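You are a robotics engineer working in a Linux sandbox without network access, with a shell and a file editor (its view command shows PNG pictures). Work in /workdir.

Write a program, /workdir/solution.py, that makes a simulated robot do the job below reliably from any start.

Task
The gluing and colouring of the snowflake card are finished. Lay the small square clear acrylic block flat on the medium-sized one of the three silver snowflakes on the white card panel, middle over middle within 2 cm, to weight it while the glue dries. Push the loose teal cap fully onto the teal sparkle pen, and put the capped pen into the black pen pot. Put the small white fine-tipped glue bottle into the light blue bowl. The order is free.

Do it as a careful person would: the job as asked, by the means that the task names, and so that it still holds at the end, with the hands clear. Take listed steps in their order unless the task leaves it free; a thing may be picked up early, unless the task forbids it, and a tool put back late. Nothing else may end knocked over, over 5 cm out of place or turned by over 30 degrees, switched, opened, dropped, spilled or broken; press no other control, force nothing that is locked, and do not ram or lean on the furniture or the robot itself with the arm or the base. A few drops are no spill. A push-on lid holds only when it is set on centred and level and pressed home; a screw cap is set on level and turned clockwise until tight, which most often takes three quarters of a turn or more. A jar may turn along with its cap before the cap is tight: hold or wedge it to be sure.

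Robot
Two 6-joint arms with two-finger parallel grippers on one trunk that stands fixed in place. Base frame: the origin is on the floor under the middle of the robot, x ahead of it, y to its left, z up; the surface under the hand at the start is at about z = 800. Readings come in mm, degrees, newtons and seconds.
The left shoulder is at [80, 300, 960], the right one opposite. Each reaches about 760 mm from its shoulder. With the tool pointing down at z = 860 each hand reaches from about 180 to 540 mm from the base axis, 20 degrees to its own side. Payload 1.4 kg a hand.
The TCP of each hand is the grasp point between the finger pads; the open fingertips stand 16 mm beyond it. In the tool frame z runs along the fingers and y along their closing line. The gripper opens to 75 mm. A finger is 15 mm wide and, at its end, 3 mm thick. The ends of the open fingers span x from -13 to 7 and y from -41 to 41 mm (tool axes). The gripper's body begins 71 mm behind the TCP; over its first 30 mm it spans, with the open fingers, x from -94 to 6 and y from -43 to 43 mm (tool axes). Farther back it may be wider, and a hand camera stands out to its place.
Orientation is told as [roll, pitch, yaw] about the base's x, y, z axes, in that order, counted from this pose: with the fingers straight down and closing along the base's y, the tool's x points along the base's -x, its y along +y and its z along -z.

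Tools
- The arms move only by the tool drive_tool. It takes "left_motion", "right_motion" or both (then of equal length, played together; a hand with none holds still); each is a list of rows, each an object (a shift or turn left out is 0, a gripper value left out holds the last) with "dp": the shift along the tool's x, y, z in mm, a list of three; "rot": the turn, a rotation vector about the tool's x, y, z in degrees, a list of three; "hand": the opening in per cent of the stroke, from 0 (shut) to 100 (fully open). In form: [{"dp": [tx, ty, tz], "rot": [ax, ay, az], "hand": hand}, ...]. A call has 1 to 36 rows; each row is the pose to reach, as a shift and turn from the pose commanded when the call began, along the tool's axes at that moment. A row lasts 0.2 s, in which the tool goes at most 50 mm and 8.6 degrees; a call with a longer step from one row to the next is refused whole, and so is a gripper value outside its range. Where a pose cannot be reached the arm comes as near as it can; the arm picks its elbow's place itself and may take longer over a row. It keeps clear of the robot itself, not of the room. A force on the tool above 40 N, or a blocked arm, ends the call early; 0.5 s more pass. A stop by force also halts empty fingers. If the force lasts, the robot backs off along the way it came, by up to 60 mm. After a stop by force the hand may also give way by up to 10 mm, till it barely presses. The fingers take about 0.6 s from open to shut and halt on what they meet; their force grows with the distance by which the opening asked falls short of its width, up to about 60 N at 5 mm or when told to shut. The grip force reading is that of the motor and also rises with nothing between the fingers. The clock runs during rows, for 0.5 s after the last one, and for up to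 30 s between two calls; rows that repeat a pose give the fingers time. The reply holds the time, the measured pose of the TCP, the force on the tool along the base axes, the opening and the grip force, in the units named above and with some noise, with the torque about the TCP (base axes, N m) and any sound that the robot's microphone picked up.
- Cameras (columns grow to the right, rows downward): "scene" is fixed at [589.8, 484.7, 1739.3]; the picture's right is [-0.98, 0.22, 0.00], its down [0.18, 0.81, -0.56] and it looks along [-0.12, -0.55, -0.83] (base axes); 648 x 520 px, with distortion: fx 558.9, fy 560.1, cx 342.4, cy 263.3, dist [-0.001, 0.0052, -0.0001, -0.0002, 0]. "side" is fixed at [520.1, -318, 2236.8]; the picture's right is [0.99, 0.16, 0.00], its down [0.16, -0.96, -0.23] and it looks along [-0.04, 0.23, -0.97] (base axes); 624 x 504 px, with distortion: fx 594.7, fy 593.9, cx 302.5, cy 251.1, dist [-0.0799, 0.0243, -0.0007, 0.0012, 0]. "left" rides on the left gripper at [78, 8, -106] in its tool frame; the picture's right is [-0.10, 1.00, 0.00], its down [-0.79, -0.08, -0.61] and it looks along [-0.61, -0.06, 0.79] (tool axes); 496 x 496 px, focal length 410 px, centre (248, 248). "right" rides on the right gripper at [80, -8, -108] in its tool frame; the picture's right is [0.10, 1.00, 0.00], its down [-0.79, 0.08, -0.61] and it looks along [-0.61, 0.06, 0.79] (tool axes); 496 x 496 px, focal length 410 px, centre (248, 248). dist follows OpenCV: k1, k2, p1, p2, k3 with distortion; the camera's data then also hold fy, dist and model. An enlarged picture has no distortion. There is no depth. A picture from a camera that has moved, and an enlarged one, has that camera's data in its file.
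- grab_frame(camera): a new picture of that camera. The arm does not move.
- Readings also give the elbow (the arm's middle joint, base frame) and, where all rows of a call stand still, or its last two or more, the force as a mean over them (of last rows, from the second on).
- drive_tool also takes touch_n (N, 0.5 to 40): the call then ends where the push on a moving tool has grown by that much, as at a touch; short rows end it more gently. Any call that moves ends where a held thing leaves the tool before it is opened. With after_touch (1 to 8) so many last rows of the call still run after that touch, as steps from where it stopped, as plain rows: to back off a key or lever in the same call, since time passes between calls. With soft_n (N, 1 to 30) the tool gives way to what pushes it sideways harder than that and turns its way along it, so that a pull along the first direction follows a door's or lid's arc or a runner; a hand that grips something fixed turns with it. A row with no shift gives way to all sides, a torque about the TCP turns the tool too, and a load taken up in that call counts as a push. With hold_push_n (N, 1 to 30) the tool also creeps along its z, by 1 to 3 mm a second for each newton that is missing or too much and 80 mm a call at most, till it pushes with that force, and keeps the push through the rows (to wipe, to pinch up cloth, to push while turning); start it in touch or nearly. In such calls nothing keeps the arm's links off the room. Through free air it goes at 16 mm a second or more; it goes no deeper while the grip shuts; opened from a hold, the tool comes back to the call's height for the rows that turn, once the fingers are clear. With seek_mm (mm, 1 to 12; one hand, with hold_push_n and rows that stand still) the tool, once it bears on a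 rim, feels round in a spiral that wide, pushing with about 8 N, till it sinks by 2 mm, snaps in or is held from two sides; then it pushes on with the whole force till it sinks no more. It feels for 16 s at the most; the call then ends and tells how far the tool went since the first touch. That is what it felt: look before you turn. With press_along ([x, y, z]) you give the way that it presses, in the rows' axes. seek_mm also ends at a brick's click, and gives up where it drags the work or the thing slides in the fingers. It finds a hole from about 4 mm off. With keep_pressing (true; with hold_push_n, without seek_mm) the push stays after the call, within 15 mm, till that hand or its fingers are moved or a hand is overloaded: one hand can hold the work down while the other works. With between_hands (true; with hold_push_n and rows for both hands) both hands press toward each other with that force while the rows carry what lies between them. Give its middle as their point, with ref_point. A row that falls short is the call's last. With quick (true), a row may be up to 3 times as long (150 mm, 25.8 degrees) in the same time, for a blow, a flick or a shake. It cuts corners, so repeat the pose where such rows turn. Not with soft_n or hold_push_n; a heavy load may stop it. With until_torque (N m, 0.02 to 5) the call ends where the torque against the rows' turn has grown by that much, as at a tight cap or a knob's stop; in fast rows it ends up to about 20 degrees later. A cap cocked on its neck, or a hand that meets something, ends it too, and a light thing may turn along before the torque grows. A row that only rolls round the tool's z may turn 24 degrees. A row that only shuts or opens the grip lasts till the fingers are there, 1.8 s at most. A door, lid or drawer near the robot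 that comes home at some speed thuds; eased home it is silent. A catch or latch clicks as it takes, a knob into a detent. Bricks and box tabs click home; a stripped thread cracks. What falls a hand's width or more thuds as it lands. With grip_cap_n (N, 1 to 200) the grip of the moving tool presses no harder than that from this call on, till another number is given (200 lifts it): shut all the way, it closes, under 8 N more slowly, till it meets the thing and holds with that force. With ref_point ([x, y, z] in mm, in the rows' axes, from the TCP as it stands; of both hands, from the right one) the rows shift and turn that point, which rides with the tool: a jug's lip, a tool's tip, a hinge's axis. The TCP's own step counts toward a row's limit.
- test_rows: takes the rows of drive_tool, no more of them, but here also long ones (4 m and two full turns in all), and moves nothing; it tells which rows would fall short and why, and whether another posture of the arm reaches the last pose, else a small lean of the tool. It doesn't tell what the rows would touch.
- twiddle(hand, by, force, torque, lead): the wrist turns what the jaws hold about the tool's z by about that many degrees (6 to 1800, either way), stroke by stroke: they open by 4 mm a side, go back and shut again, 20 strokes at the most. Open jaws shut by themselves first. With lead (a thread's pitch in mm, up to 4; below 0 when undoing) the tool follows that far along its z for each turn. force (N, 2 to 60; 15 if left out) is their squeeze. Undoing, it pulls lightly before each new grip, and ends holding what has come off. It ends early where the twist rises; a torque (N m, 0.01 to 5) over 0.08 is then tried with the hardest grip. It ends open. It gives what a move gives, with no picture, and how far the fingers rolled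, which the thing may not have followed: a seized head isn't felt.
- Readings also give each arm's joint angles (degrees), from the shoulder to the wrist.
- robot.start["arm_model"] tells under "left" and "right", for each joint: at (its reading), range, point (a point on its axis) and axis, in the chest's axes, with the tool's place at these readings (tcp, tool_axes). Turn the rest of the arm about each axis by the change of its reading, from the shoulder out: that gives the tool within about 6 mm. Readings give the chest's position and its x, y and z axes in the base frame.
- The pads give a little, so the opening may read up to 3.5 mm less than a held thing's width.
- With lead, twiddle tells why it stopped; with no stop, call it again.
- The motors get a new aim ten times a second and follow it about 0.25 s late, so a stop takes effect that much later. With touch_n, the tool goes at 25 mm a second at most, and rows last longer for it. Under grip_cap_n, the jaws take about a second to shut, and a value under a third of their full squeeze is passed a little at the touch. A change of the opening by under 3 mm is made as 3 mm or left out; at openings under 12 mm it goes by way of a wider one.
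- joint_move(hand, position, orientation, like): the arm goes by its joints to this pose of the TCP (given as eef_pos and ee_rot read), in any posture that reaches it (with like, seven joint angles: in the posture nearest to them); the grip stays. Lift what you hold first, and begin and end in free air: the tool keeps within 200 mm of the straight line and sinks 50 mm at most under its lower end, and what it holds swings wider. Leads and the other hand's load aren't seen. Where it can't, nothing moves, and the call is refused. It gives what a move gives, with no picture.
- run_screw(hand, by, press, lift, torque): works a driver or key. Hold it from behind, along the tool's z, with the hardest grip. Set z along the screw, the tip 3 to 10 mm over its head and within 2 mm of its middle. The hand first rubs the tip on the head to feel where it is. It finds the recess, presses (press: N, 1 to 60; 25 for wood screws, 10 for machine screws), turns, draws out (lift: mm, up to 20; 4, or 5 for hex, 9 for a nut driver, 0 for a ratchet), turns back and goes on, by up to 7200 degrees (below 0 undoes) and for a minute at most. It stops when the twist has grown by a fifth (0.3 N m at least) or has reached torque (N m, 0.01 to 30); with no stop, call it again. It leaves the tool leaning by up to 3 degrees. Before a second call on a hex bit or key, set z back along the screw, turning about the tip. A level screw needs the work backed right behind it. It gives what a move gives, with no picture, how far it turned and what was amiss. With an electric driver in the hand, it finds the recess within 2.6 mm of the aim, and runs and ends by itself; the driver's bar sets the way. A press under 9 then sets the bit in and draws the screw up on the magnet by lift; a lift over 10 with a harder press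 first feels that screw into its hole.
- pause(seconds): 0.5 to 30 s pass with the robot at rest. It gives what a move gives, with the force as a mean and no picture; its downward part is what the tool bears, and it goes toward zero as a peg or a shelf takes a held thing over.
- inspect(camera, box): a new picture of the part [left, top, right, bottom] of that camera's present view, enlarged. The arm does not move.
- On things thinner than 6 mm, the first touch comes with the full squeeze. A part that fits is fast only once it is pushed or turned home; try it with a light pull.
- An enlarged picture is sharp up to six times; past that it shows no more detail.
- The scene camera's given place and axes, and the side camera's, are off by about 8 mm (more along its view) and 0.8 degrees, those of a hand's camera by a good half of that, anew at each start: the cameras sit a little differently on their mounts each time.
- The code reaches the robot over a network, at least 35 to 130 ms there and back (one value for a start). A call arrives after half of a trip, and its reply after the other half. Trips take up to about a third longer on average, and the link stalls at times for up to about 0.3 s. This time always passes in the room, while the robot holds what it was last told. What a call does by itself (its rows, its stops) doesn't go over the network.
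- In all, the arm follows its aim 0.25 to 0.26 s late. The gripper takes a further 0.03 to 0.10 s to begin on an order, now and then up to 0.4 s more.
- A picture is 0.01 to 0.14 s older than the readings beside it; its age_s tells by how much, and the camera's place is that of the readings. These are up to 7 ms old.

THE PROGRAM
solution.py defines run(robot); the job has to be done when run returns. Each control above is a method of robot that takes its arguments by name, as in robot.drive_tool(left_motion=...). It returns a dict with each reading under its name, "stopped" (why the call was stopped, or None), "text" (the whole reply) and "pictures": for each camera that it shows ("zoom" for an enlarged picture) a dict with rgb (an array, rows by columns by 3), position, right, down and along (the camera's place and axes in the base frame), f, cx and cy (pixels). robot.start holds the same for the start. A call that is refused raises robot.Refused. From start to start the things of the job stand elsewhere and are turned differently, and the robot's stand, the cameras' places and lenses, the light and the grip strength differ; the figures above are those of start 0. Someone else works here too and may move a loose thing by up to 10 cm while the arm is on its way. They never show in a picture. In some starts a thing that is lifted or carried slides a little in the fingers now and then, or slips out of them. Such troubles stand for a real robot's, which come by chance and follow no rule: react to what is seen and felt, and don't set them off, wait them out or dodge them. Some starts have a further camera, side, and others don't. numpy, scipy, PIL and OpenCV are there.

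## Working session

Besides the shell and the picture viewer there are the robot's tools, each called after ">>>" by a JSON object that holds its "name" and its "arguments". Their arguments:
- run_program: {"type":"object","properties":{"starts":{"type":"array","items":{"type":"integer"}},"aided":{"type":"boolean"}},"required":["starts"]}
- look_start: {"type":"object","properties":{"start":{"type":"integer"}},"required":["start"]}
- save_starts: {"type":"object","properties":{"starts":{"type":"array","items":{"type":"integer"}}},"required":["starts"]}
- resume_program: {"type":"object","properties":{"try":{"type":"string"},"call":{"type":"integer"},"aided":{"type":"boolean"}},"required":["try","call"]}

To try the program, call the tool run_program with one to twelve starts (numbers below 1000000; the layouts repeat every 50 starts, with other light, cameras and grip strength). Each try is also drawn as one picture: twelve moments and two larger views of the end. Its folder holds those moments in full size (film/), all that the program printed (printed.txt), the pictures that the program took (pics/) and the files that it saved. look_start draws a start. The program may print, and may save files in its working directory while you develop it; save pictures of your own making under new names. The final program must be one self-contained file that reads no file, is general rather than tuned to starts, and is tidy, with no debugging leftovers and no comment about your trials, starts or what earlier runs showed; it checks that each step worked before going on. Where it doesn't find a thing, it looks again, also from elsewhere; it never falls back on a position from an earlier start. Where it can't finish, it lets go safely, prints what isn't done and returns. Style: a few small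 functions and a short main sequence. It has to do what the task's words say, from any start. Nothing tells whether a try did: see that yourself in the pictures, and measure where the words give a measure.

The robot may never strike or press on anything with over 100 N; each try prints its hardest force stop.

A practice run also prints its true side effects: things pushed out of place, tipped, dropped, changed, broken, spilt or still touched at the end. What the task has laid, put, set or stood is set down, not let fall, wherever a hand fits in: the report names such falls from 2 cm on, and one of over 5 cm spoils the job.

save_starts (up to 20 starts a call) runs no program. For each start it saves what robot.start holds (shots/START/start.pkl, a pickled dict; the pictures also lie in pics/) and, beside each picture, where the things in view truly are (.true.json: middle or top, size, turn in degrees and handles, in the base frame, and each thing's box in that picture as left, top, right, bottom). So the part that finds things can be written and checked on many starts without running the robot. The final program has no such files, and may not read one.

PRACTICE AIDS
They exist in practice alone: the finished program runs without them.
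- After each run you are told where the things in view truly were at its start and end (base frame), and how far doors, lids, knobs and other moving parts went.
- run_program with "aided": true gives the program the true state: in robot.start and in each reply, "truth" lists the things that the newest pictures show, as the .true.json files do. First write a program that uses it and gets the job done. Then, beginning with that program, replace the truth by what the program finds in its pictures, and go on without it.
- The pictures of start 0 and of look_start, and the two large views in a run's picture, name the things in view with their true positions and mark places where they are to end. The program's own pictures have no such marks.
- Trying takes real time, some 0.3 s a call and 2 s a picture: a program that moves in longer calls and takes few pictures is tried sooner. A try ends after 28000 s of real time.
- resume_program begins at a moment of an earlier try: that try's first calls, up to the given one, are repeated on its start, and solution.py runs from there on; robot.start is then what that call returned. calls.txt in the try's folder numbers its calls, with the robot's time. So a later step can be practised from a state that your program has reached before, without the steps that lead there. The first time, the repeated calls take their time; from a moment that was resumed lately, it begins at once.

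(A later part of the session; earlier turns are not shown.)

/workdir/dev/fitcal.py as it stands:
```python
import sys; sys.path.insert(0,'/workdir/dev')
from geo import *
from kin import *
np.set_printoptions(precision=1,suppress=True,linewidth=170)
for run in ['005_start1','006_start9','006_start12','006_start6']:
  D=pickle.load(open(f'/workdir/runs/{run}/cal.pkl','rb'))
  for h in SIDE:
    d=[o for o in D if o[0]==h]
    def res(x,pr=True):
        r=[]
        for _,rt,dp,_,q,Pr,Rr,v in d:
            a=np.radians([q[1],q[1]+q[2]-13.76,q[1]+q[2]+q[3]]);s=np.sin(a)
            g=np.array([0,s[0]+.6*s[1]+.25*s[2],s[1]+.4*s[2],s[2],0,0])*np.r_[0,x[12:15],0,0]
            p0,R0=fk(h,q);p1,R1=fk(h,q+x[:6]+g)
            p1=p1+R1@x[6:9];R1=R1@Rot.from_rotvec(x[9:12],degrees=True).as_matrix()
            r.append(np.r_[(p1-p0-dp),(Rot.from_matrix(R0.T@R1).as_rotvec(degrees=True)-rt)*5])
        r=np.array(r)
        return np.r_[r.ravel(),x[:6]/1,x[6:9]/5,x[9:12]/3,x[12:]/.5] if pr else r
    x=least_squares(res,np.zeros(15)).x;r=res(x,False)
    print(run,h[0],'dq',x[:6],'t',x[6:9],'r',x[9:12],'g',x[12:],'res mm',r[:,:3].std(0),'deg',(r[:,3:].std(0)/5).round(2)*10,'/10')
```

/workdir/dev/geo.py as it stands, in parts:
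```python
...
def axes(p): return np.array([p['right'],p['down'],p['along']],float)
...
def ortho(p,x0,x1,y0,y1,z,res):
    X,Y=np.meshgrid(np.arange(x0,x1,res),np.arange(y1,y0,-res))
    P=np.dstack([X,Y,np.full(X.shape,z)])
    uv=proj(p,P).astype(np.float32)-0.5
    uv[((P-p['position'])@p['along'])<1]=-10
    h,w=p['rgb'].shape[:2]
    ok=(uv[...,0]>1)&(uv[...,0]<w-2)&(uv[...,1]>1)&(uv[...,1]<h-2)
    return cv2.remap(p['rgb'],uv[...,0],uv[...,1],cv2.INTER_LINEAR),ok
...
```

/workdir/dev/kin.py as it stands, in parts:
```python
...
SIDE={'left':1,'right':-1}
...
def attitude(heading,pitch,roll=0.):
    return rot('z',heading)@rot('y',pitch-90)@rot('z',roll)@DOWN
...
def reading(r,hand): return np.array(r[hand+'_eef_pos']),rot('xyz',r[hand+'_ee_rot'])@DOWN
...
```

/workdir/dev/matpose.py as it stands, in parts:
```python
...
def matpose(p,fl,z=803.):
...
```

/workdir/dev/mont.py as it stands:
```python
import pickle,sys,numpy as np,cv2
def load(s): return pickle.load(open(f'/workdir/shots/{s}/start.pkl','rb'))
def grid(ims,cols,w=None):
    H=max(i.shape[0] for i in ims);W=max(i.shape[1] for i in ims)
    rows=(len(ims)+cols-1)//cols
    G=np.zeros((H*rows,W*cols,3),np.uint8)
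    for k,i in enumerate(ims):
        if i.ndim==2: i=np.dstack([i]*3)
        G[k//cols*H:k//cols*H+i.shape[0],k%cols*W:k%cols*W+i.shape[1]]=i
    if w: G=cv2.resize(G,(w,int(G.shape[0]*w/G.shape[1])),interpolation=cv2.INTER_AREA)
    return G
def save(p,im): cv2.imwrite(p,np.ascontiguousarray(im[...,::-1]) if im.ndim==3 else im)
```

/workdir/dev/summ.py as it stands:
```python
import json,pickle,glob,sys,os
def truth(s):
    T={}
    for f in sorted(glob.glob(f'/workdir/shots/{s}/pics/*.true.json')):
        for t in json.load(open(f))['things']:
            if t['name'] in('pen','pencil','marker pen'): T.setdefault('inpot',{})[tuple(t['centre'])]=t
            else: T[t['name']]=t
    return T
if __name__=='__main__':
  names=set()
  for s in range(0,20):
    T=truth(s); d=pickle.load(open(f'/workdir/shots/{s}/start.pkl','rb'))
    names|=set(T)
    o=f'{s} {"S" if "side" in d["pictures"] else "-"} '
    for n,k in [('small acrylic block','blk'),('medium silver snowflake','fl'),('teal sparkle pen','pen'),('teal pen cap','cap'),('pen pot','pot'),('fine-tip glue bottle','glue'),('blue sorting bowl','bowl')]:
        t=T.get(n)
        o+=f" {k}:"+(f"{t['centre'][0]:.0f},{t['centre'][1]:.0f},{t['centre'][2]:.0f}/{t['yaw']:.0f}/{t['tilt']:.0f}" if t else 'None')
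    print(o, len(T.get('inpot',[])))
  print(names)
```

>>> {"name": "run_program", "arguments": {"starts": [17]}}

```text
start 17: the program ran to its end; ended at 99 s after 67 calls; force stops 0; side effects: none; picture: runs/007_start17/film.png
truly, at the start (base frame, mm): small acrylic block middle [503.0, 108.0, 805.0], turned -76.0 degrees; medium silver snowflake middle [677.0, 53.0, 804.0], turned -88.0 degrees; teal sparkle pen middle [445.0, 149.0, 806.0], turned -90.0 degrees; pen pot middle [459.0, 315.0, 849.0], turned -40.0 degrees; fine-tip glue bottle middle [525.0, -70.0, 812.0], turned -90.0 degrees; blue sorting bowl middle [367.0, -214.0, 821.0], turned 139.0 degrees; pencil middle [429.0, 304.0, 889.0], turned 22.0 degrees; marker pen middle [448.0, 327.0, 871.0], turned 67.0 degrees; pen middle [455.0, 287.0, 875.0], turned 80.0 degrees; pen middle [465.0, 343.0, 875.0], turned -104.0 degrees; pen middle [480.0, 296.0, 875.0], turned 142.0 degrees; pencil middle [489.0, 326.0, 889.0], turned -159.0 degrees; silver sparkle pen middle [614.0, -318.0, 806.0], turned 95.0 degrees; teal pen cap middle [510.0, 180.0, 820.0], turned -90.0 degrees; silver pen cap middle [619.0, -374.0, 806.0], turned 95.0 degrees; gold sparkle pen middle [651.0, -322.0, 806.0], turned 98.0 degrees
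truly, at the end (base frame, mm): small acrylic block middle [503.0, 108.0, 805.0], turned -76.0 degrees; medium silver snowflake middle [677.0, 53.0, 804.0], turned -88.0 degrees; teal sparkle pen middle [445.0, 149.0, 806.0], turned -90.0 degrees; pen pot middle [459.0, 315.0, 849.0], turned -40.0 degrees; fine-tip glue bottle middle [525.0, -70.0, 812.0], turned -90.0 degrees; blue sorting bowl middle [367.0, -214.0, 821.0], turned 139.0 degrees; pencil middle [429.0, 304.0, 889.0], turned 22.0 degrees; marker pen middle [448.0, 327.0, 871.0], turned 67.0 degrees; pen middle [455.0, 287.0, 875.0], turned 80.0 degrees; pen middle [465.0, 343.0, 875.0], turned -104.0 degrees; pen middle [480.0, 296.0, 875.0], turned 142.0 degrees; pencil middle [489.0, 326.0, 889.0], turned -159.0 degrees; silver sparkle pen middle [614.0, -318.0, 806.0], turned 95.0 degrees; wax picker middle [685.0, -297.0, 804.0], turned -3.0 degrees; gold sparkle pen middle [651.0, -322.0, 806.0], turned 98.0 degrees; glue nozzle middle [565.0, -70.0, 812.0], turned -90.0 degrees
```

```bash
cd /workdir; cat $(ls -d runs/* | tail -1)/log.txt | cut -c1-900
```

```text
cmd [400. -60. 830.] err [ 0.8 -6.8  7.1] dq [ 1.   2.6 -2.7  1.4  0.2 -0.4] F [0.5, 0.6, 2.5] [-0.03, 0.03, -0.01] None
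cmd [400. -60. 820.] err [ 0.5 -7.   5.9] dq [ 1.   2.5 -2.9  1.5  0.2 -0.4] F [-0.5, 0.8, 1.2] [-0.01, 0.02, 0.0] None
cmd [400. -60. 815.] err [ 0.8 -6.7  5.5] dq [ 0.9  2.5 -2.9  1.7  0.2 -0.5] F [-0.7, -0.2, 1.3] [0.01, 0.01, -0.04] None
cmd [400. -60. 810.] err [ 1.1 -6.4  8.6] dq [ 0.9  2.6 -2.5  1.1  0.2 -0.5] F [0.7, 0.5, 3.6] [-0.01, -0.07, -0.05] None
cmd [400. -60. 800.] err [ 1.  -6.4 18.4] dq [ 0.9  3.4 -1.7 -0.6  0.2 -0.5] F [1.3, 2.0, 7.1] [-0.03, -0.09, -0.02] None
cmd [400. -60. 790.] err [ 0.8 -6.4 28.2] dq [ 0.9  4.7 -1.5 -1.6  0.2 -0.5] F [1.9, 2.3, 11.5] [-0.02, -0.05, -0.03] None
cmd [400. -60. 780.] err [ 0.6 -6.3 38.1] dq [ 0.9  5.7 -1.  -3.2  0.2 -0.5] F [2.8, 1.8, 16.0] [0.02, -0.07, -0.01] None
cmd [400. -60. 770.] err [ 0.6 -6.2 47.9] dq [ 0.9  6.7 -0.4 -4.7  0.2 -0.5] F [-0.6, 0.8, 18.8] [0.02, -0.12, -0.02] None
cmd [400. -60. 790.] err [ 0.7 -6.3 28.1] dq [ 0.9  4.7 -1.6 -1.6  0.3 -0.5] F [0.9, 1.1, 11.3] [0.01, -0.05, -0.03] None
cmd [400. -60. 810.] err [ 1.1 -6.5  8.4] dq [ 1.   2.9 -3.   1.6  0.3 -0.4] F [-0.7, -0.3, 3.1] [0.01, -0.09, -0.01] None
cmd [400. -60. 830.] err [ -4.3 -10.1  -5.4] dq [ 0.9  1.4 -4.   2.1  0.2 -0.4] F [-0.4, -1.4, -2.6] [0.05, -0.02, -0.03] None
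cmd [470. -50. 830.] err [-0.5 -7.9  4.1] dq [ 0.7  1.6 -1.9  1.  -0.3 -0.5] F [0.2, -0.2, 1.9] [-0.04, 0.05, 0.01] None
cmd [470. -50. 820.] err [ 0.6 -7.6  4.9] dq [ 0.8  1.5 -1.5  0.8 -0.3 -0.5] F [-0.1, 0.0, 1.2] [-0.02, 0.09, -0.03] None
cmd [470. -50. 815.] err [ 0.8 -9.1  5.6] dq [ 0.9  1.7 -1.7  0.7 -0.3 -0.5] F [-0.1, 0.4, 2.3] [-0.04, 0.02, -0.02] None
cmd [470. -50. 810.] err [ 1.  -9.3  5.4] dq [ 1.   1.6 -1.7  0.8 -0.3 -0.4] F [0.0, 0.4, 1.5] [0.0, 0.06, -0.05] None
cmd [470. -50. 800.] err [ 1.4 -9.4  5.4] dq [ 1.   1.6 -1.6  0.8 -0.3 -0.4] F [-0.1, 0.3, 1.6] [0.0, 0.02, -0.07] None
cmd [470. -50. 790.] err [ 3.7 -7.7 11.3] dq [ 0.9  2.2 -1.4  0.6 -0.3 -0.4] F [-1.7, -1.0, 4.8] [-0.06, 0.01, -0.07] None
cmd [470. -50. 780.] err [ 7.6 -5.4 20.6] dq [ 0.9  3.2 -1.3  0.8 -0.3 -0.4] F [-4.7, -1.7, 9.2] [-0.06, -0.03, -0.08] None
cmd [470. -50. 770.] err [11.9 -2.8 29.8] dq [ 0.9  4.1 -1.1  1.  -0.3 -0.5] F [-6.5, -3.3, 10.3] [-0.02, -0.09, -0.05] None
cmd [470. -50. 790.] err [11.7 -2.9 10. ] dq [ 0.9  1.1 -1.6  4.4 -0.3 -0.4] F [0.2, 0.8, 0.2] [0.04, -0.1, -0.03] None
cmd [470. -50. 810.] err [ -2.  -11.2  -7.8] dq [ 1.   0.1 -2.3  2.1 -0.2 -0.4] F [-1.3, 0.6, -3.3] [0.04, -0.07, -0.01] None
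cmd [470. -50. 830.] err [ -3.2 -11.3  -9.3] dq [ 0.9  0.1 -2.4  1.7 -0.2 -0.3] F [-0.4, -0.3, -2.3] [0.01, -0.05, 0.03] None
cmd [440. -60. 830.] err [ 1.4 -9.9  4.8] dq [ 1.1  1.9 -2.   1.  -0.3 -0.5] F [-0.7, -0.1, 2.2] [-0.1, 0.05, -0.05] None
cmd [440. -60. 820.] err [ 1.7 -9.4  5.7] dq [ 1.1  1.9 -1.9  0.9 -0.2 -0.4] F [0.1, -0.3, 1.4] [-0.04, 0.02, -0.06] None
cmd [440. -60. 815.] err [ 1.4 -9.7  5.3] dq [ 1.1  1.9 -2.   0.9 -0.3 -0.4] F [-0.7, -0.4, 1.9] [-0.05, 0.06, -0.04] None
cmd [440. -60. 810.] err [  1.3 -10.2   4. ] dq [ 1.2  1.7 -2.   0.9 -0.2 -0.3] F [0.0, -0.1, 2.3] [-0.07, 0.03, -0.06] None
cmd [440. -60. 800.] err [ 2.  -9.2 10.3] dq [ 1.1  2.2 -1.4 -0.1 -0.2 -0.3] F [1.4, 0.2, 5.6] [-0.08, -0.08, -0.01] None
cmd [440. -60. 790.] err [ 1.6 -8.3 20. ] dq [ 1.3  3.3 -0.9 -1.5  0.6 -0.4] F [-1.4, -1.9, 9.4] [-0.04, -0.1, 0.04] None
cmd [440. -60. 780.] err [ 1.4 -7.9 29.8] dq [ 1.5  4.6 -0.8 -2.6  1.3 -0.6] F [-2.6, -3.0, 14.4] [0.0, -0.18, 0.1] None
cmd [440. -60. 770.] err [ 1.4 -7.9 39.7] dq [ 1.6  5.9 -0.5 -4.1  1.5 -0.8] F [-5.2, -5.5, 18.5] [0.01, -0.25, 0.07] None
cmd [440. -60. 790.] err [ 1.5 -8.1 19.8] dq [ 1.6  3.5 -1.5 -0.7  1.5 -0.7] F [-1.2, -3.6, 9.2] [0.1, -0.16, 0.05] None
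cmd [440. -60. 810.] err [ 1.1 -8.8  0.2] dq [ 1.5  1.3 -2.6  2.2  1.  -0.3] F [-2.3, -1.3, -0.2] [0.08, -0.02, 0.01] None
cmd [440. -60. 830.] err [ -3.2 -11.1  -8.5] dq [ 1.3  0.4 -2.9  1.9  0.5 -0.3] F [0.8, -0.3, -1.6] [0.11, 0.0, 0.01] None
cmd [430. -60. 860.] err [ -0.8 -11.4   1. ] dq [ 1.4  1.8 -2.7  1.3  0.5  0.2] F [-3.6, -2.4, -0.7] [0.02, 0.02, 0.03] None
settle
[430, -60, 860] [ 0.5 -0.1  1.2] [-0.1 -0.2  0. ] 74.9
[430, -60, 860] [0.6 0.4 0.7] [-0.2 -0.1  0. ] 75.7
[430, -60, 860] [ 0.6 -0.1 -0.4] [-0.   0.2 -0.4] 76.5
[430, -60, 860] [ 0.7  0.8 -0.5] [-0.  -0.   0.1] 77.3
[432, -60, 860] [-1.1  0.3 -0.6] [-0.1 -0.1  0.1] 78.9
[432, -60, 860] [-0.6 -0.3 -0.6] [-0.1 -0.1 -0. ] 79.7
[432, -60, 860] [-0.7 -0.2 -0.6] [ 0.2  0.1 -0. ] 80.5
[432, -60, 860] [-0.5 -0.1 -0.5] [0.1 0.1 0. ] 81.2
[432, -60, 857] [-0.2  0.1  2.4] [ 0.1 -0.   0. ] 82.8
[432, -60, 857] [-0.5  0.4 -0.3] [-0.1  0.3  0. ] 83.6
[432, -60, 857] [ 0.2  0.3 -0.3] [-0.1  0.  -0. ] 84.4
[432, -60, 857] [ 2.3  1.2 -0.3] [ 0.3 -0.4 -0.1] 85.2
[430, -57, 857] [ 2.3 -0.8 -0.8] [ 0.  -0.2 -0. ] 86.8
[430, -57, 857] [-0.7 -0.5 -2.1] [-0.1  0.2  0.1] 87.5
[430, -57, 857] [-2.2 -1.3 -2.1] [-0.3  0.5  0.1] 88.3
[430, -57, 857] [-1.4 -0.5 -1.2] [-0.2  0.3  0.1] 89.1
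cmd [430. -60. 780.] err [ 1.  -2.4 30.6] dq [ 0.3  4.4  0.3 -3.5 -0.2 -0.5] F [-2.9, -1.0, 0.0] [0.03, -0.07, 0.0] stopped in row 14 (right hand): the force on the tool changed by as much as was asked; the commanded pose now lies on the row's line, as far along as the tool got
['time: 92.6', 'right_eef_pos: [431.0, -62.4, 810.6]', 'right_ee_rot: [-0.1, -21.1, 34.2]', 'right_force: [-2.9, -1.0, 0.0]', 'right_ft_torque: [0.03, -0.07, 0.0]', 'right_grip_width: 0.0', 'right_gripper_force: 41.7', 'right_joint angles: [32.6, 35.9, 0.0, 97.0, 25.9, 89.5, -1.5]', 'right_elbow: [206.9, -206.0, 1173.9]', "right joints allow a turn about the tool's z of: [120.0, -120.0]", 'chest position: [0.1, 0.2, 959.7]', 'chest axes: [[1.0, 0.0, 0.0], [0.0, 1.0, 0.0], [0.0, 0.0, 1.0]]', "stopped in row 14 (right hand): the force on the tool changed by as much as was asked; the commanded pose now lies on the row's line, as far along as the tool got"]
['stopped', 'text', 'time', 'left_eef_pos', 'left_ee_rot', 'left_force', 'left_ft_torque', 'left_grip_width', 'left_gripper_force', 'left_joint angles', 'left_elbow', 'right_eef_pos', 'right_ee_rot', 'right_force', 'right_ft_torque', 'right_grip_width', 'right_gripper_force', 'right_joint angles', 'right_elbow', "right joints allow a turn about the tool's z of", 'chest position', 'chest axes', 'stopped in row 14 (right hand)', 'pictures']
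cmd [430. -60. 780.] err [ 0.3 -3.5 32.3] dq [ 0.4  4.3  0.9 -4.7 -0.2 -0.5] F [-0.7, -0.5, 0.4] [-0.02, 0.04, -0.01] None
cmd [430. -60. 780.] err [-4.5 -7.1 44.3] dq [ 0.4  6.3  0.7 -7.  -0.2 -0.4] F [3.4, 3.6, -1.6] [0.03, -0.04, 0.0] None
right hand would fall short: row 1 (row 1: the arm can't take that pose from this posture; short by 270.0 mm and 0.0 degrees; no clear posture reaches the last pose from here)
cmd [ 400. -200.  950.] err [5.8 1.2 4.7] dq [ 0.  -0.3  1.   0.3 -0.1 -0.2] F [1.3, 1.5, 0.4] [0.01, -0.09, -0.07] None
96.4
cmd [ 800. -200.  950.] err [-183.1    0.6   -1.2] dq [-2.6  7.6 -2.6 -5.3 -1.5 -2.3] F [-3.3, 0.6, -0.1] [-0.02, -0.02, -0.07] None
['time: 98.6', 'right_eef_pos: [616.9, -199.4, 948.8]', 'right_ee_rot: [-0.1, -29.5, 19.9]', 'right_force: [-3.3, 0.6, -0.1]', 'right_ft_torque: [-0.02, -0.02, -0.07]', 'right_grip_width: 0.0', 'right_gripper_force: 42.7', 'right_joint angles: [9.5, 62.8, 0.0, 17.8, 70.3, 85.0, -9.1]', 'right_elbow: [311.0, -258.0, 1080.9]', "right hand out of reach, approached as far as the arm can: row 8 (row 8: the arm can't take that pose from this posture; short by 9.0 mm and 0.0 degrees)", "right joints allow a turn about the tool's z of: [130.0, -110.0]", 'chest position: [0.1, 0.2, 959.7]', 'chest axes: [[1.0, 0.0, 0.0], [0.0, 1.0, 0.0], [0.0, 0.0, 1.0]]']
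```

```bash
cd /workdir
python3 - <<'E'
import sys; sys.path.insert(0,'/workdir/dev')
from mont import *
from geo import *
from summ import truth
A=[];B=[]
for s in range(40):
    p=load(s)['pictures']['scene'];T=truth(s)
    x,y,_=T['medium silver snowflake']['centre']
    A.append(ortho(p,x-70,x+120,y-95,y+95,804,1)[0])
    x,y,_=T['small acrylic block']['centre']
    B.append(ortho(p,x-63,x+63,y-63,y+63,805,2/3)[0])
save('/workdir/v/a.png',np.vstack([grid(A,10)[:,:1890],grid(B,10)[:,:1890]]))
E
```

```text
(no output)
```

View /workdir/v/a.png

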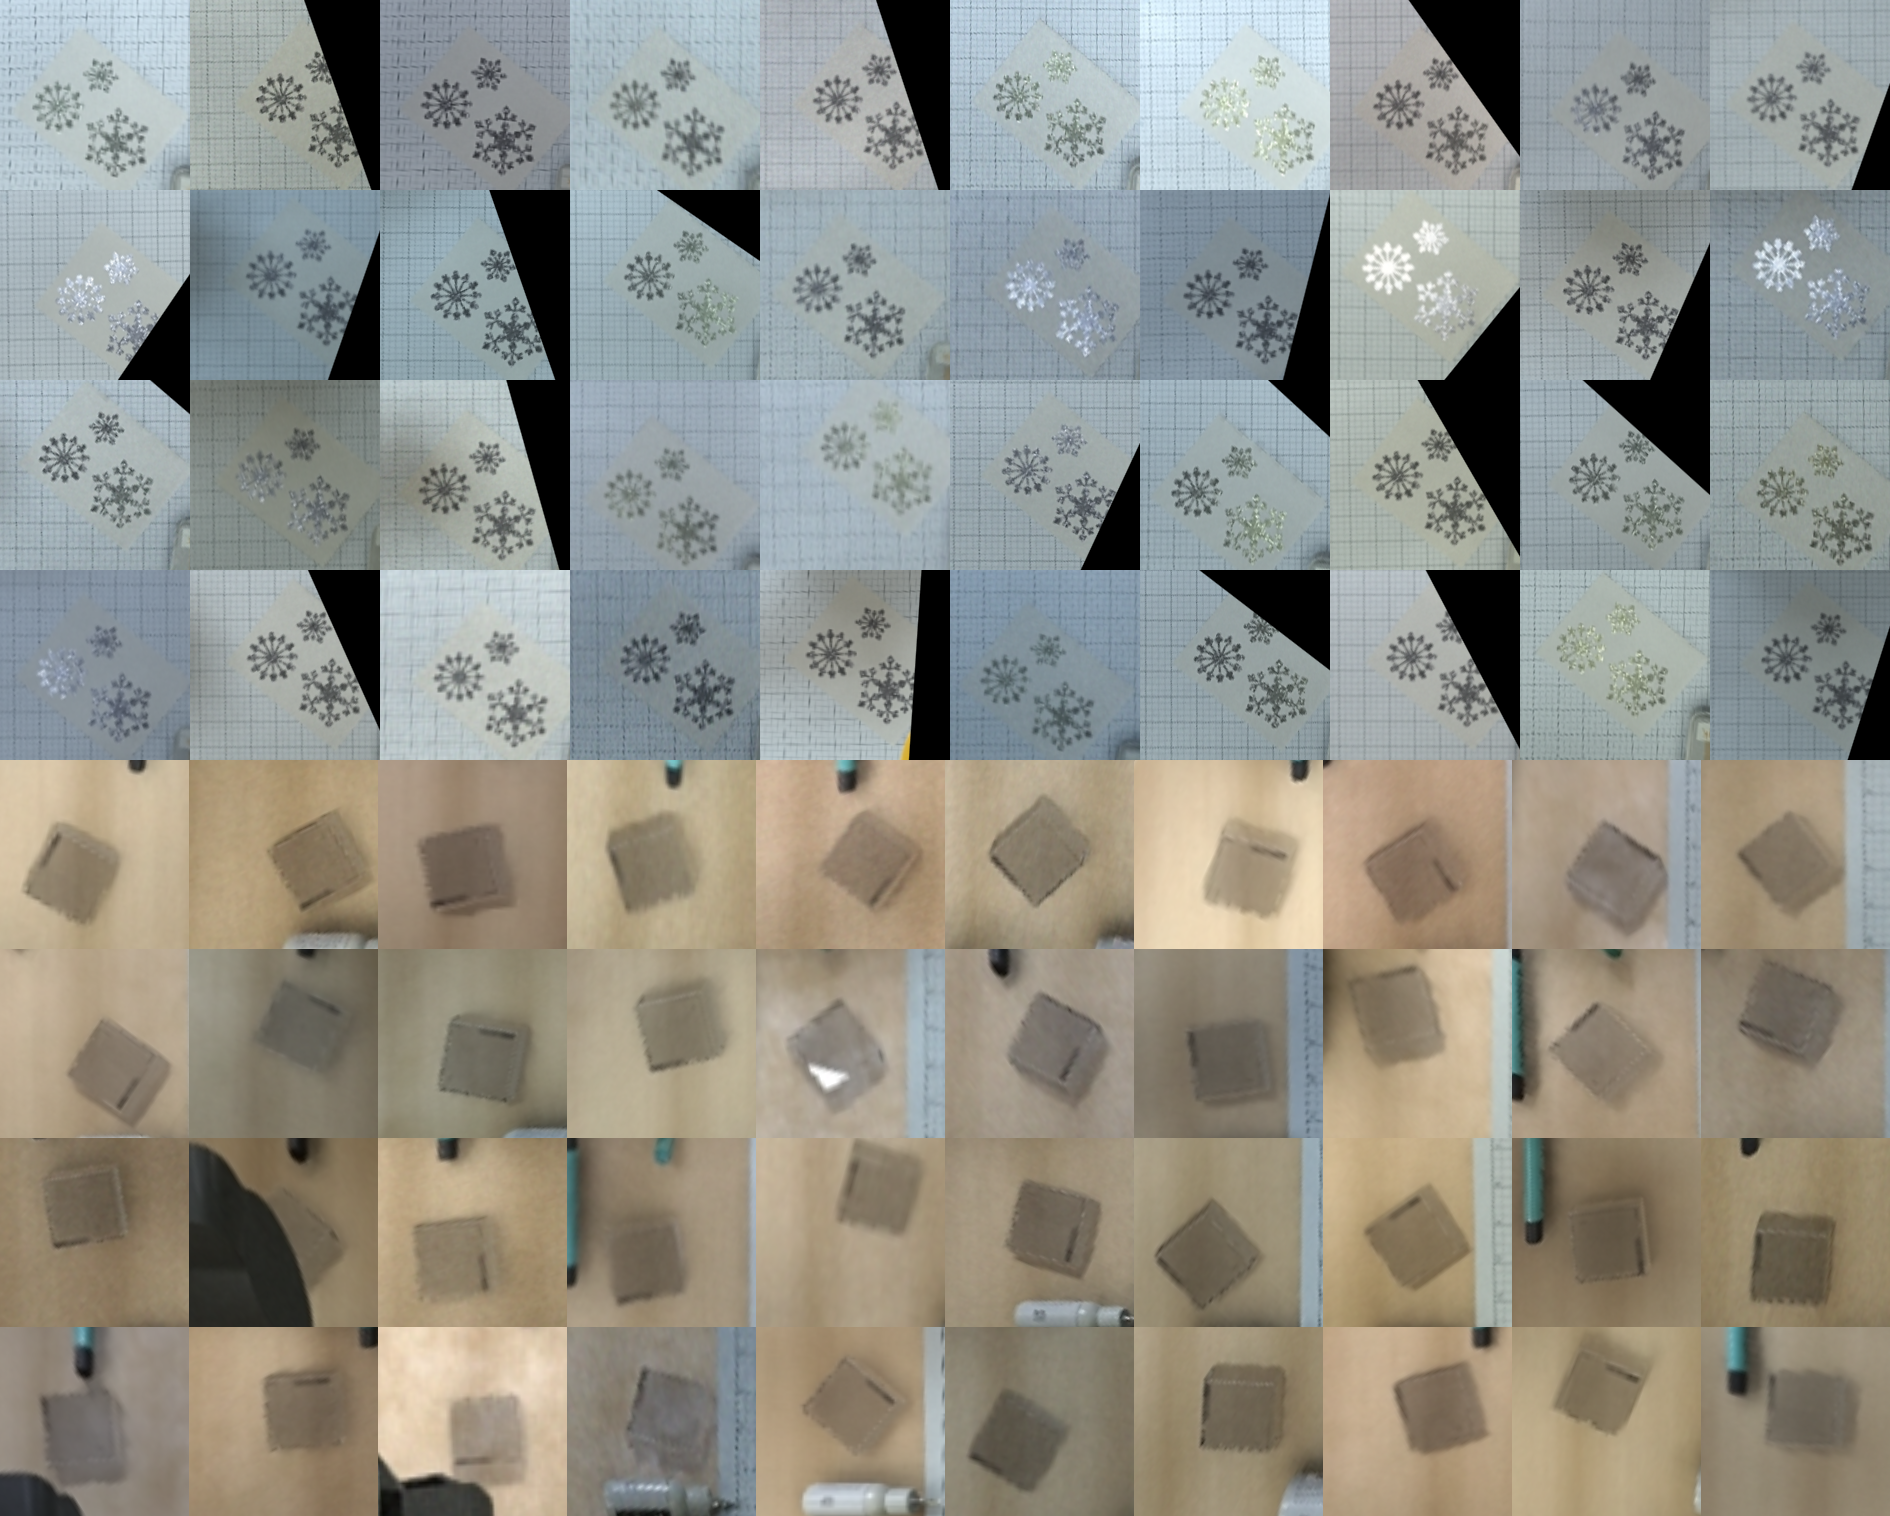

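```bash
cd /workdir; python3 - <<'E'
import sys; sys.path.insert(0,'/workdir/dev')
from mont import *
from geo import *
from kin import *
np.set_printoptions(precision=1,suppress=True,linewidth=170)
ims=[];ALL={'left':[],'right':[]}
for run in ['005_start1','006_start9','006_start12','006_start6']:
  fl,log=pickle.load(open(f'/workdir/runs/{run}/z.pkl','rb'))
  for h in SIDE:
    L=[l for l in log if l[0]==h][:6]
    m=np.max([l[-1]['rgb'] for l in L],0)
    if run=='005_start1' and h=='left': big=(255*(m/255)**.5).astype(np.uint8)
    ims.append(cv2.resize(np.hstack([m[170:260,100:190],m[170:260,320:410]]),None,fx=2,fy=2,interpolation=cv2.INTER_CUBIC))
    print([np.round(axes(l[-1])@reading(l[3],h)[1],3)[2] for l in L[:1]],[reading(l[3],h)[1].T@(l[-1]['position']-reading(l[3],h)[0]) for l in L[:3]])
print((axes(L[0][-1])@reading(L[0][3],h)[1]*1000))
g=grid(ims,2)
save('/workdir/v/a.png',np.hstack([cv2.resize(big,(720,720)),g]))
E
```

```text
[array([-0.6, -0.1,  0.8])] [array([  79.7,    7.8, -107.1]), array([  79.2,    8. , -107.4]), array([  79.6,    7.9, -107.3])]
[array([-0.6,  0.1,  0.8])] [array([  79.7,   -8.2, -107. ]), array([  79.3,   -8.1, -107.3]), array([  79.5,   -8.6, -107. ])]
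[array([-0.6, -0.1,  0.8])] [array([  79.6,    7.8, -107.3]), array([  79.6,    7.7, -107.8]), array([  80. ,    7.8, -107.5])]
[array([-0.6,  0.1,  0.8])] [array([  79.8,   -8.3, -107.4]), array([  79.1,   -8. , -107. ]), array([  79.2,   -8.1, -107.5])]
[array([-0.6, -0.1,  0.8])] [array([  80.2,    8.2, -107.4]), array([  80.4,    7.6, -107.8]), array([  80.3,    8.3, -107.8])]
[array([-0.6,  0.1,  0.8])] [array([  80.8,   -8. , -107.6]), array([  80.7,   -7.1, -107.3]), array([  80.6,   -7.3, -107.9])]
[array([-0.6, -0.1,  0.8])] [array([  79.6,    7.7, -107.5]), array([  79.6,    7.6, -107.2]), array([  79.6,    7.9, -107.5])]
[array([-0.6,  0.1,  0.8])] [array([  79.7,   -7.9, -107.1]), array([  79.5,   -7.6, -107. ]), array([  79.7,   -7.9, -107.1])]
[[  95.9  995.4   -1.3]
 [-787.2   74.9 -612. ]
 [-609.2   59.8  790.7]]
```

View /workdir/v/a.png

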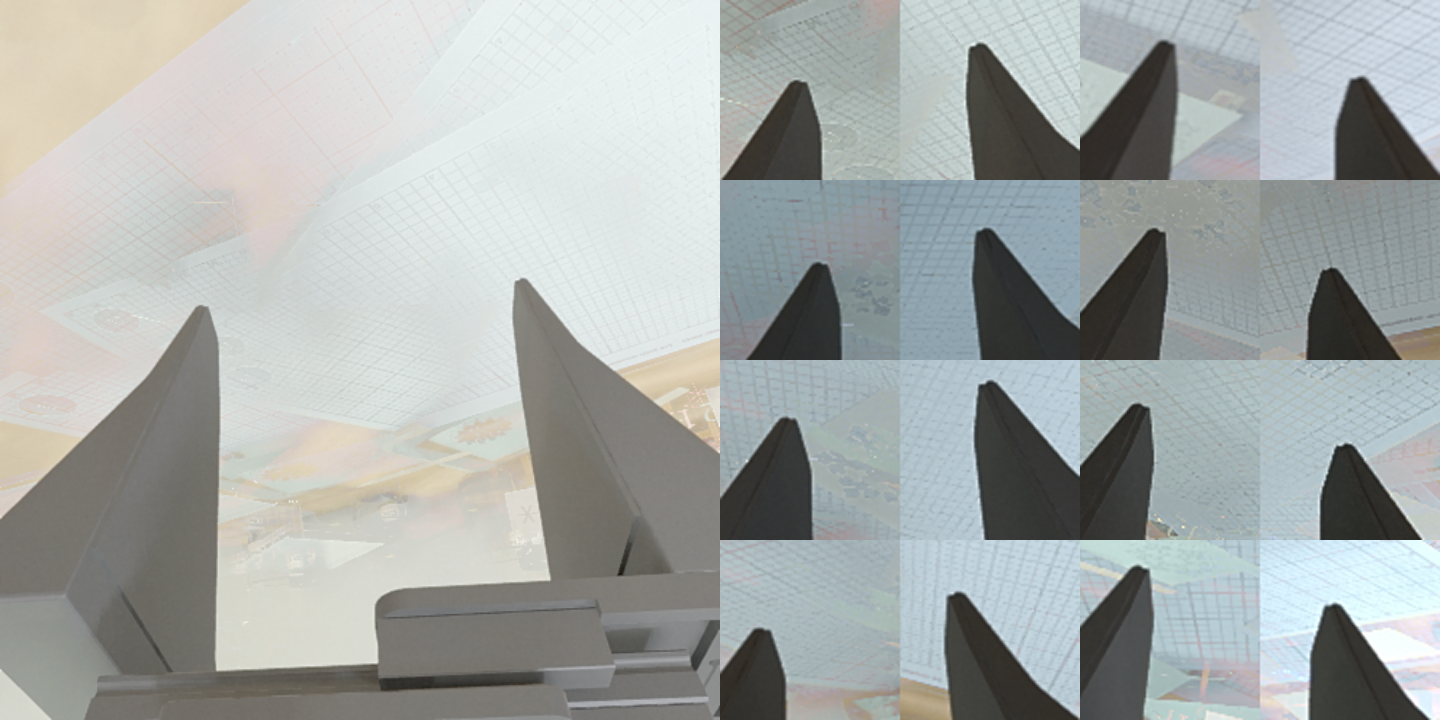

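```bash
cd /workdir; python3 - <<'E'
import sys; sys.path.insert(0,'/workdir/dev')
from mont import *
from geo import *
from kin import *
np.set_printoptions(precision=2,suppress=True,linewidth=170)
def tips(rgb):
    g=cv2.GaussianBlur(rgb.max(2).astype(np.float32),(0,0),.8);out=[]
    for x0,x1,sx in ((90,210,110),(290,410,390)):
        w=g[160:320,x0:x1];dark=np.percentile(w[-30:],15);light=np.median(w[:25])
        n,lab=cv2.connectedComponents((w<(dark+light)/2).astype(np.uint8))
        ids=lab[-1][lab[-1]>0]
        if not len(ids): return None
        v,u=np.nonzero(lab==np.bincount(ids).argmax());k=v<=v.min()+3
        out.append([x0+u[k].mean()+.5,160+v.min()])
    return np.array(out)
for h in SIDE:
  M=[];AX=[];CP=[]
  for s in range(40):
    d=load(s);p=d['pictures'][h];t=tips(p['rgb'])
    P,R=reading(d,h);AX.append(axes(p)@R);CP.append(R.T@(p['position']-P))
    if t is None or t[:,1].min()<170: continue
    r=np.c_[(t-248)/p['f'],np.ones(2)]@axes(p)@R;c=R.T@(p['position']-P)
    # both tips at y=+-39
    X=[c+r[i]*((-39,39)[i]-c[1])/r[i,1] for i in range(2)]
    k=78/(r[1,1]/r[1,2]-r[0,1]/r[0,2]);X=c+r/r[:,2:]*k
    M.append(np.r_[X.mean(0),X[1,0]-X[0,0]])
  M=np.array(M);print(h,len(M),np.median(M,0),1.48*np.median(abs(M-np.median(M,0)),0));print(np.mean(AX,0).round(4).tolist(),np.mean(CP,0))
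E
```

```text
left 38 [ 5.68  0.01 15.75 -0.21] [7.49 4.36 9.99 0.85]
[[-0.0975, 0.9952, -0.0], [-0.7868, -0.0771, -0.6124], [-0.6094, -0.0597, 0.7906]] [  79.77    7.84 -107.32]
right 38 [ 6.02 -0.4  14.46 -0.02] [4.66 3.15 4.25 0.56]
[[0.0974, 0.9952, -0.0001], [-0.7869, 0.077, -0.6123], [-0.6094, 0.0598, 0.7906]] [  79.9    -7.78 -107.17]
```

```bash
cd /workdir; cat > dev/fl_proto.py <<'E'
import sys; sys.path.insert(0,'/workdir/dev')
from mont import *
from geo import *
from summ import truth
from scipy import ndimage as ndi
from scipy.signal import fftconvolve
np.set_printoptions(precision=2,suppress=True,linewidth=170)
def flakes(im,ok):
    L=np.log(im.astype(np.float32)+8)
    base=np.log(cv2.medianBlur(im,41).astype(np.float32)+8)
    dev=np.minimum(abs(L-base).mean(2),.2)*ok
    y,x=np.mgrid[-25:26,-25:26];r=np.hypot(x,y);k=np.exp(12j*np.arctan2(y,x))*((r>9)&(r<25));k/=abs(k).sum()
    a=abs(fftconvolve(dev,k,'same'));m=fftconvolve(dev,abs(k),'same')
    return a/np.sqrt(m+.01),dev
if __name__=='__main__':
  for cam in ('scene','side'):
    o=[]
    for s in range(40):
        p=load(s)['pictures'][cam];T=truth(s);x,y,_=T['medium silver snowflake']['centre']
        im,ok=ortho(p,300,950,-400,400,804,1)
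        a,dev=flakes(im,ok)
        pk=(a==ndi.maximum_filter(a,25));v,u=np.nonzero(pk);i=np.argsort(-a[v,u])[:6]
        c=np.c_[300+u[i]-x,400-v[i]-y];d=np.hypot(*c.T)
        j=np.argmax(d<36) if (d<36).any() else -1
        o.append(f'{s}:{j} {a[v[i],u[i]][j]*1000:.0f}/{a[v[i],u[i]][d>36].max()*1000:.0f}')
    print(cam,' | '.join(o))
E
python3 dev/fl_proto.py
```

```text
scene 0:0 96/62 | 1:0 101/44 | 2:0 92/45 | 3:0 88/47 | 4:0 96/47 | 5:0 102/58 | 6:0 75/63 | 7:0 92/46 | 8:0 89/45 | 9:0 96/44 | 10:0 92/41 | 11:0 98/45 | 12:0 103/45 | 13:0 104/47 | 14:0 88/71 | 15:0 77/53 | 16:0 96/42 | 17:0 82/36 | 18:0 100/49 | 19:0 59/41 | 20:0 98/74 | 21:0 74/50 | 22:0 94/46 | 23:0 82/53 | 24:0 81/35 | 25:0 109/46 | 26:0 95/41 | 27:0 101/55 | 28:0 99/48 | 29:0 92/62 | 30:1 69/72 | 31:0 101/47 | 32:0 82/60 | 33:0 75/65 | 34:0 97/40 | 35:0 101/57 | 36:0 102/46 | 37:0 101/54 | 38:0 86/69 | 39:0 94/40
side 0:0 82/54 | 1:0 79/71 | 2:0 76/56 | 3:0 84/75 | 4:0 85/61 | 5:0 93/44 | 6:0 86/61 | 7:0 87/59 | 8:0 87/54 | 9:0 78/53 | 10:0 83/62 | 11:1 70/75 | 12:0 79/43 | 13:0 83/73 | 14:0 78/57 | 15:0 87/56 | 16:0 82/51 | 17:0 87/64 | 18:0 83/42 | 19:0 78/67 | 20:0 85/74 | 21:0 78/55 | 22:0 80/71 | 23:0 88/52 | 24:0 83/47 | 25:0 88/59 | 26:0 87/44 | 27:0 87/56 | 28:0 81/77 | 29:0 77/57 | 30:0 80/63 | 31:0 85/57 | 32:0 88/79 | 33:0 88/48 | 34:0 84/59 | 35:0 80/52 | 36:0 90/59 | 37:0 85/57 | 38:0 85/52 | 39:0 79/48
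```

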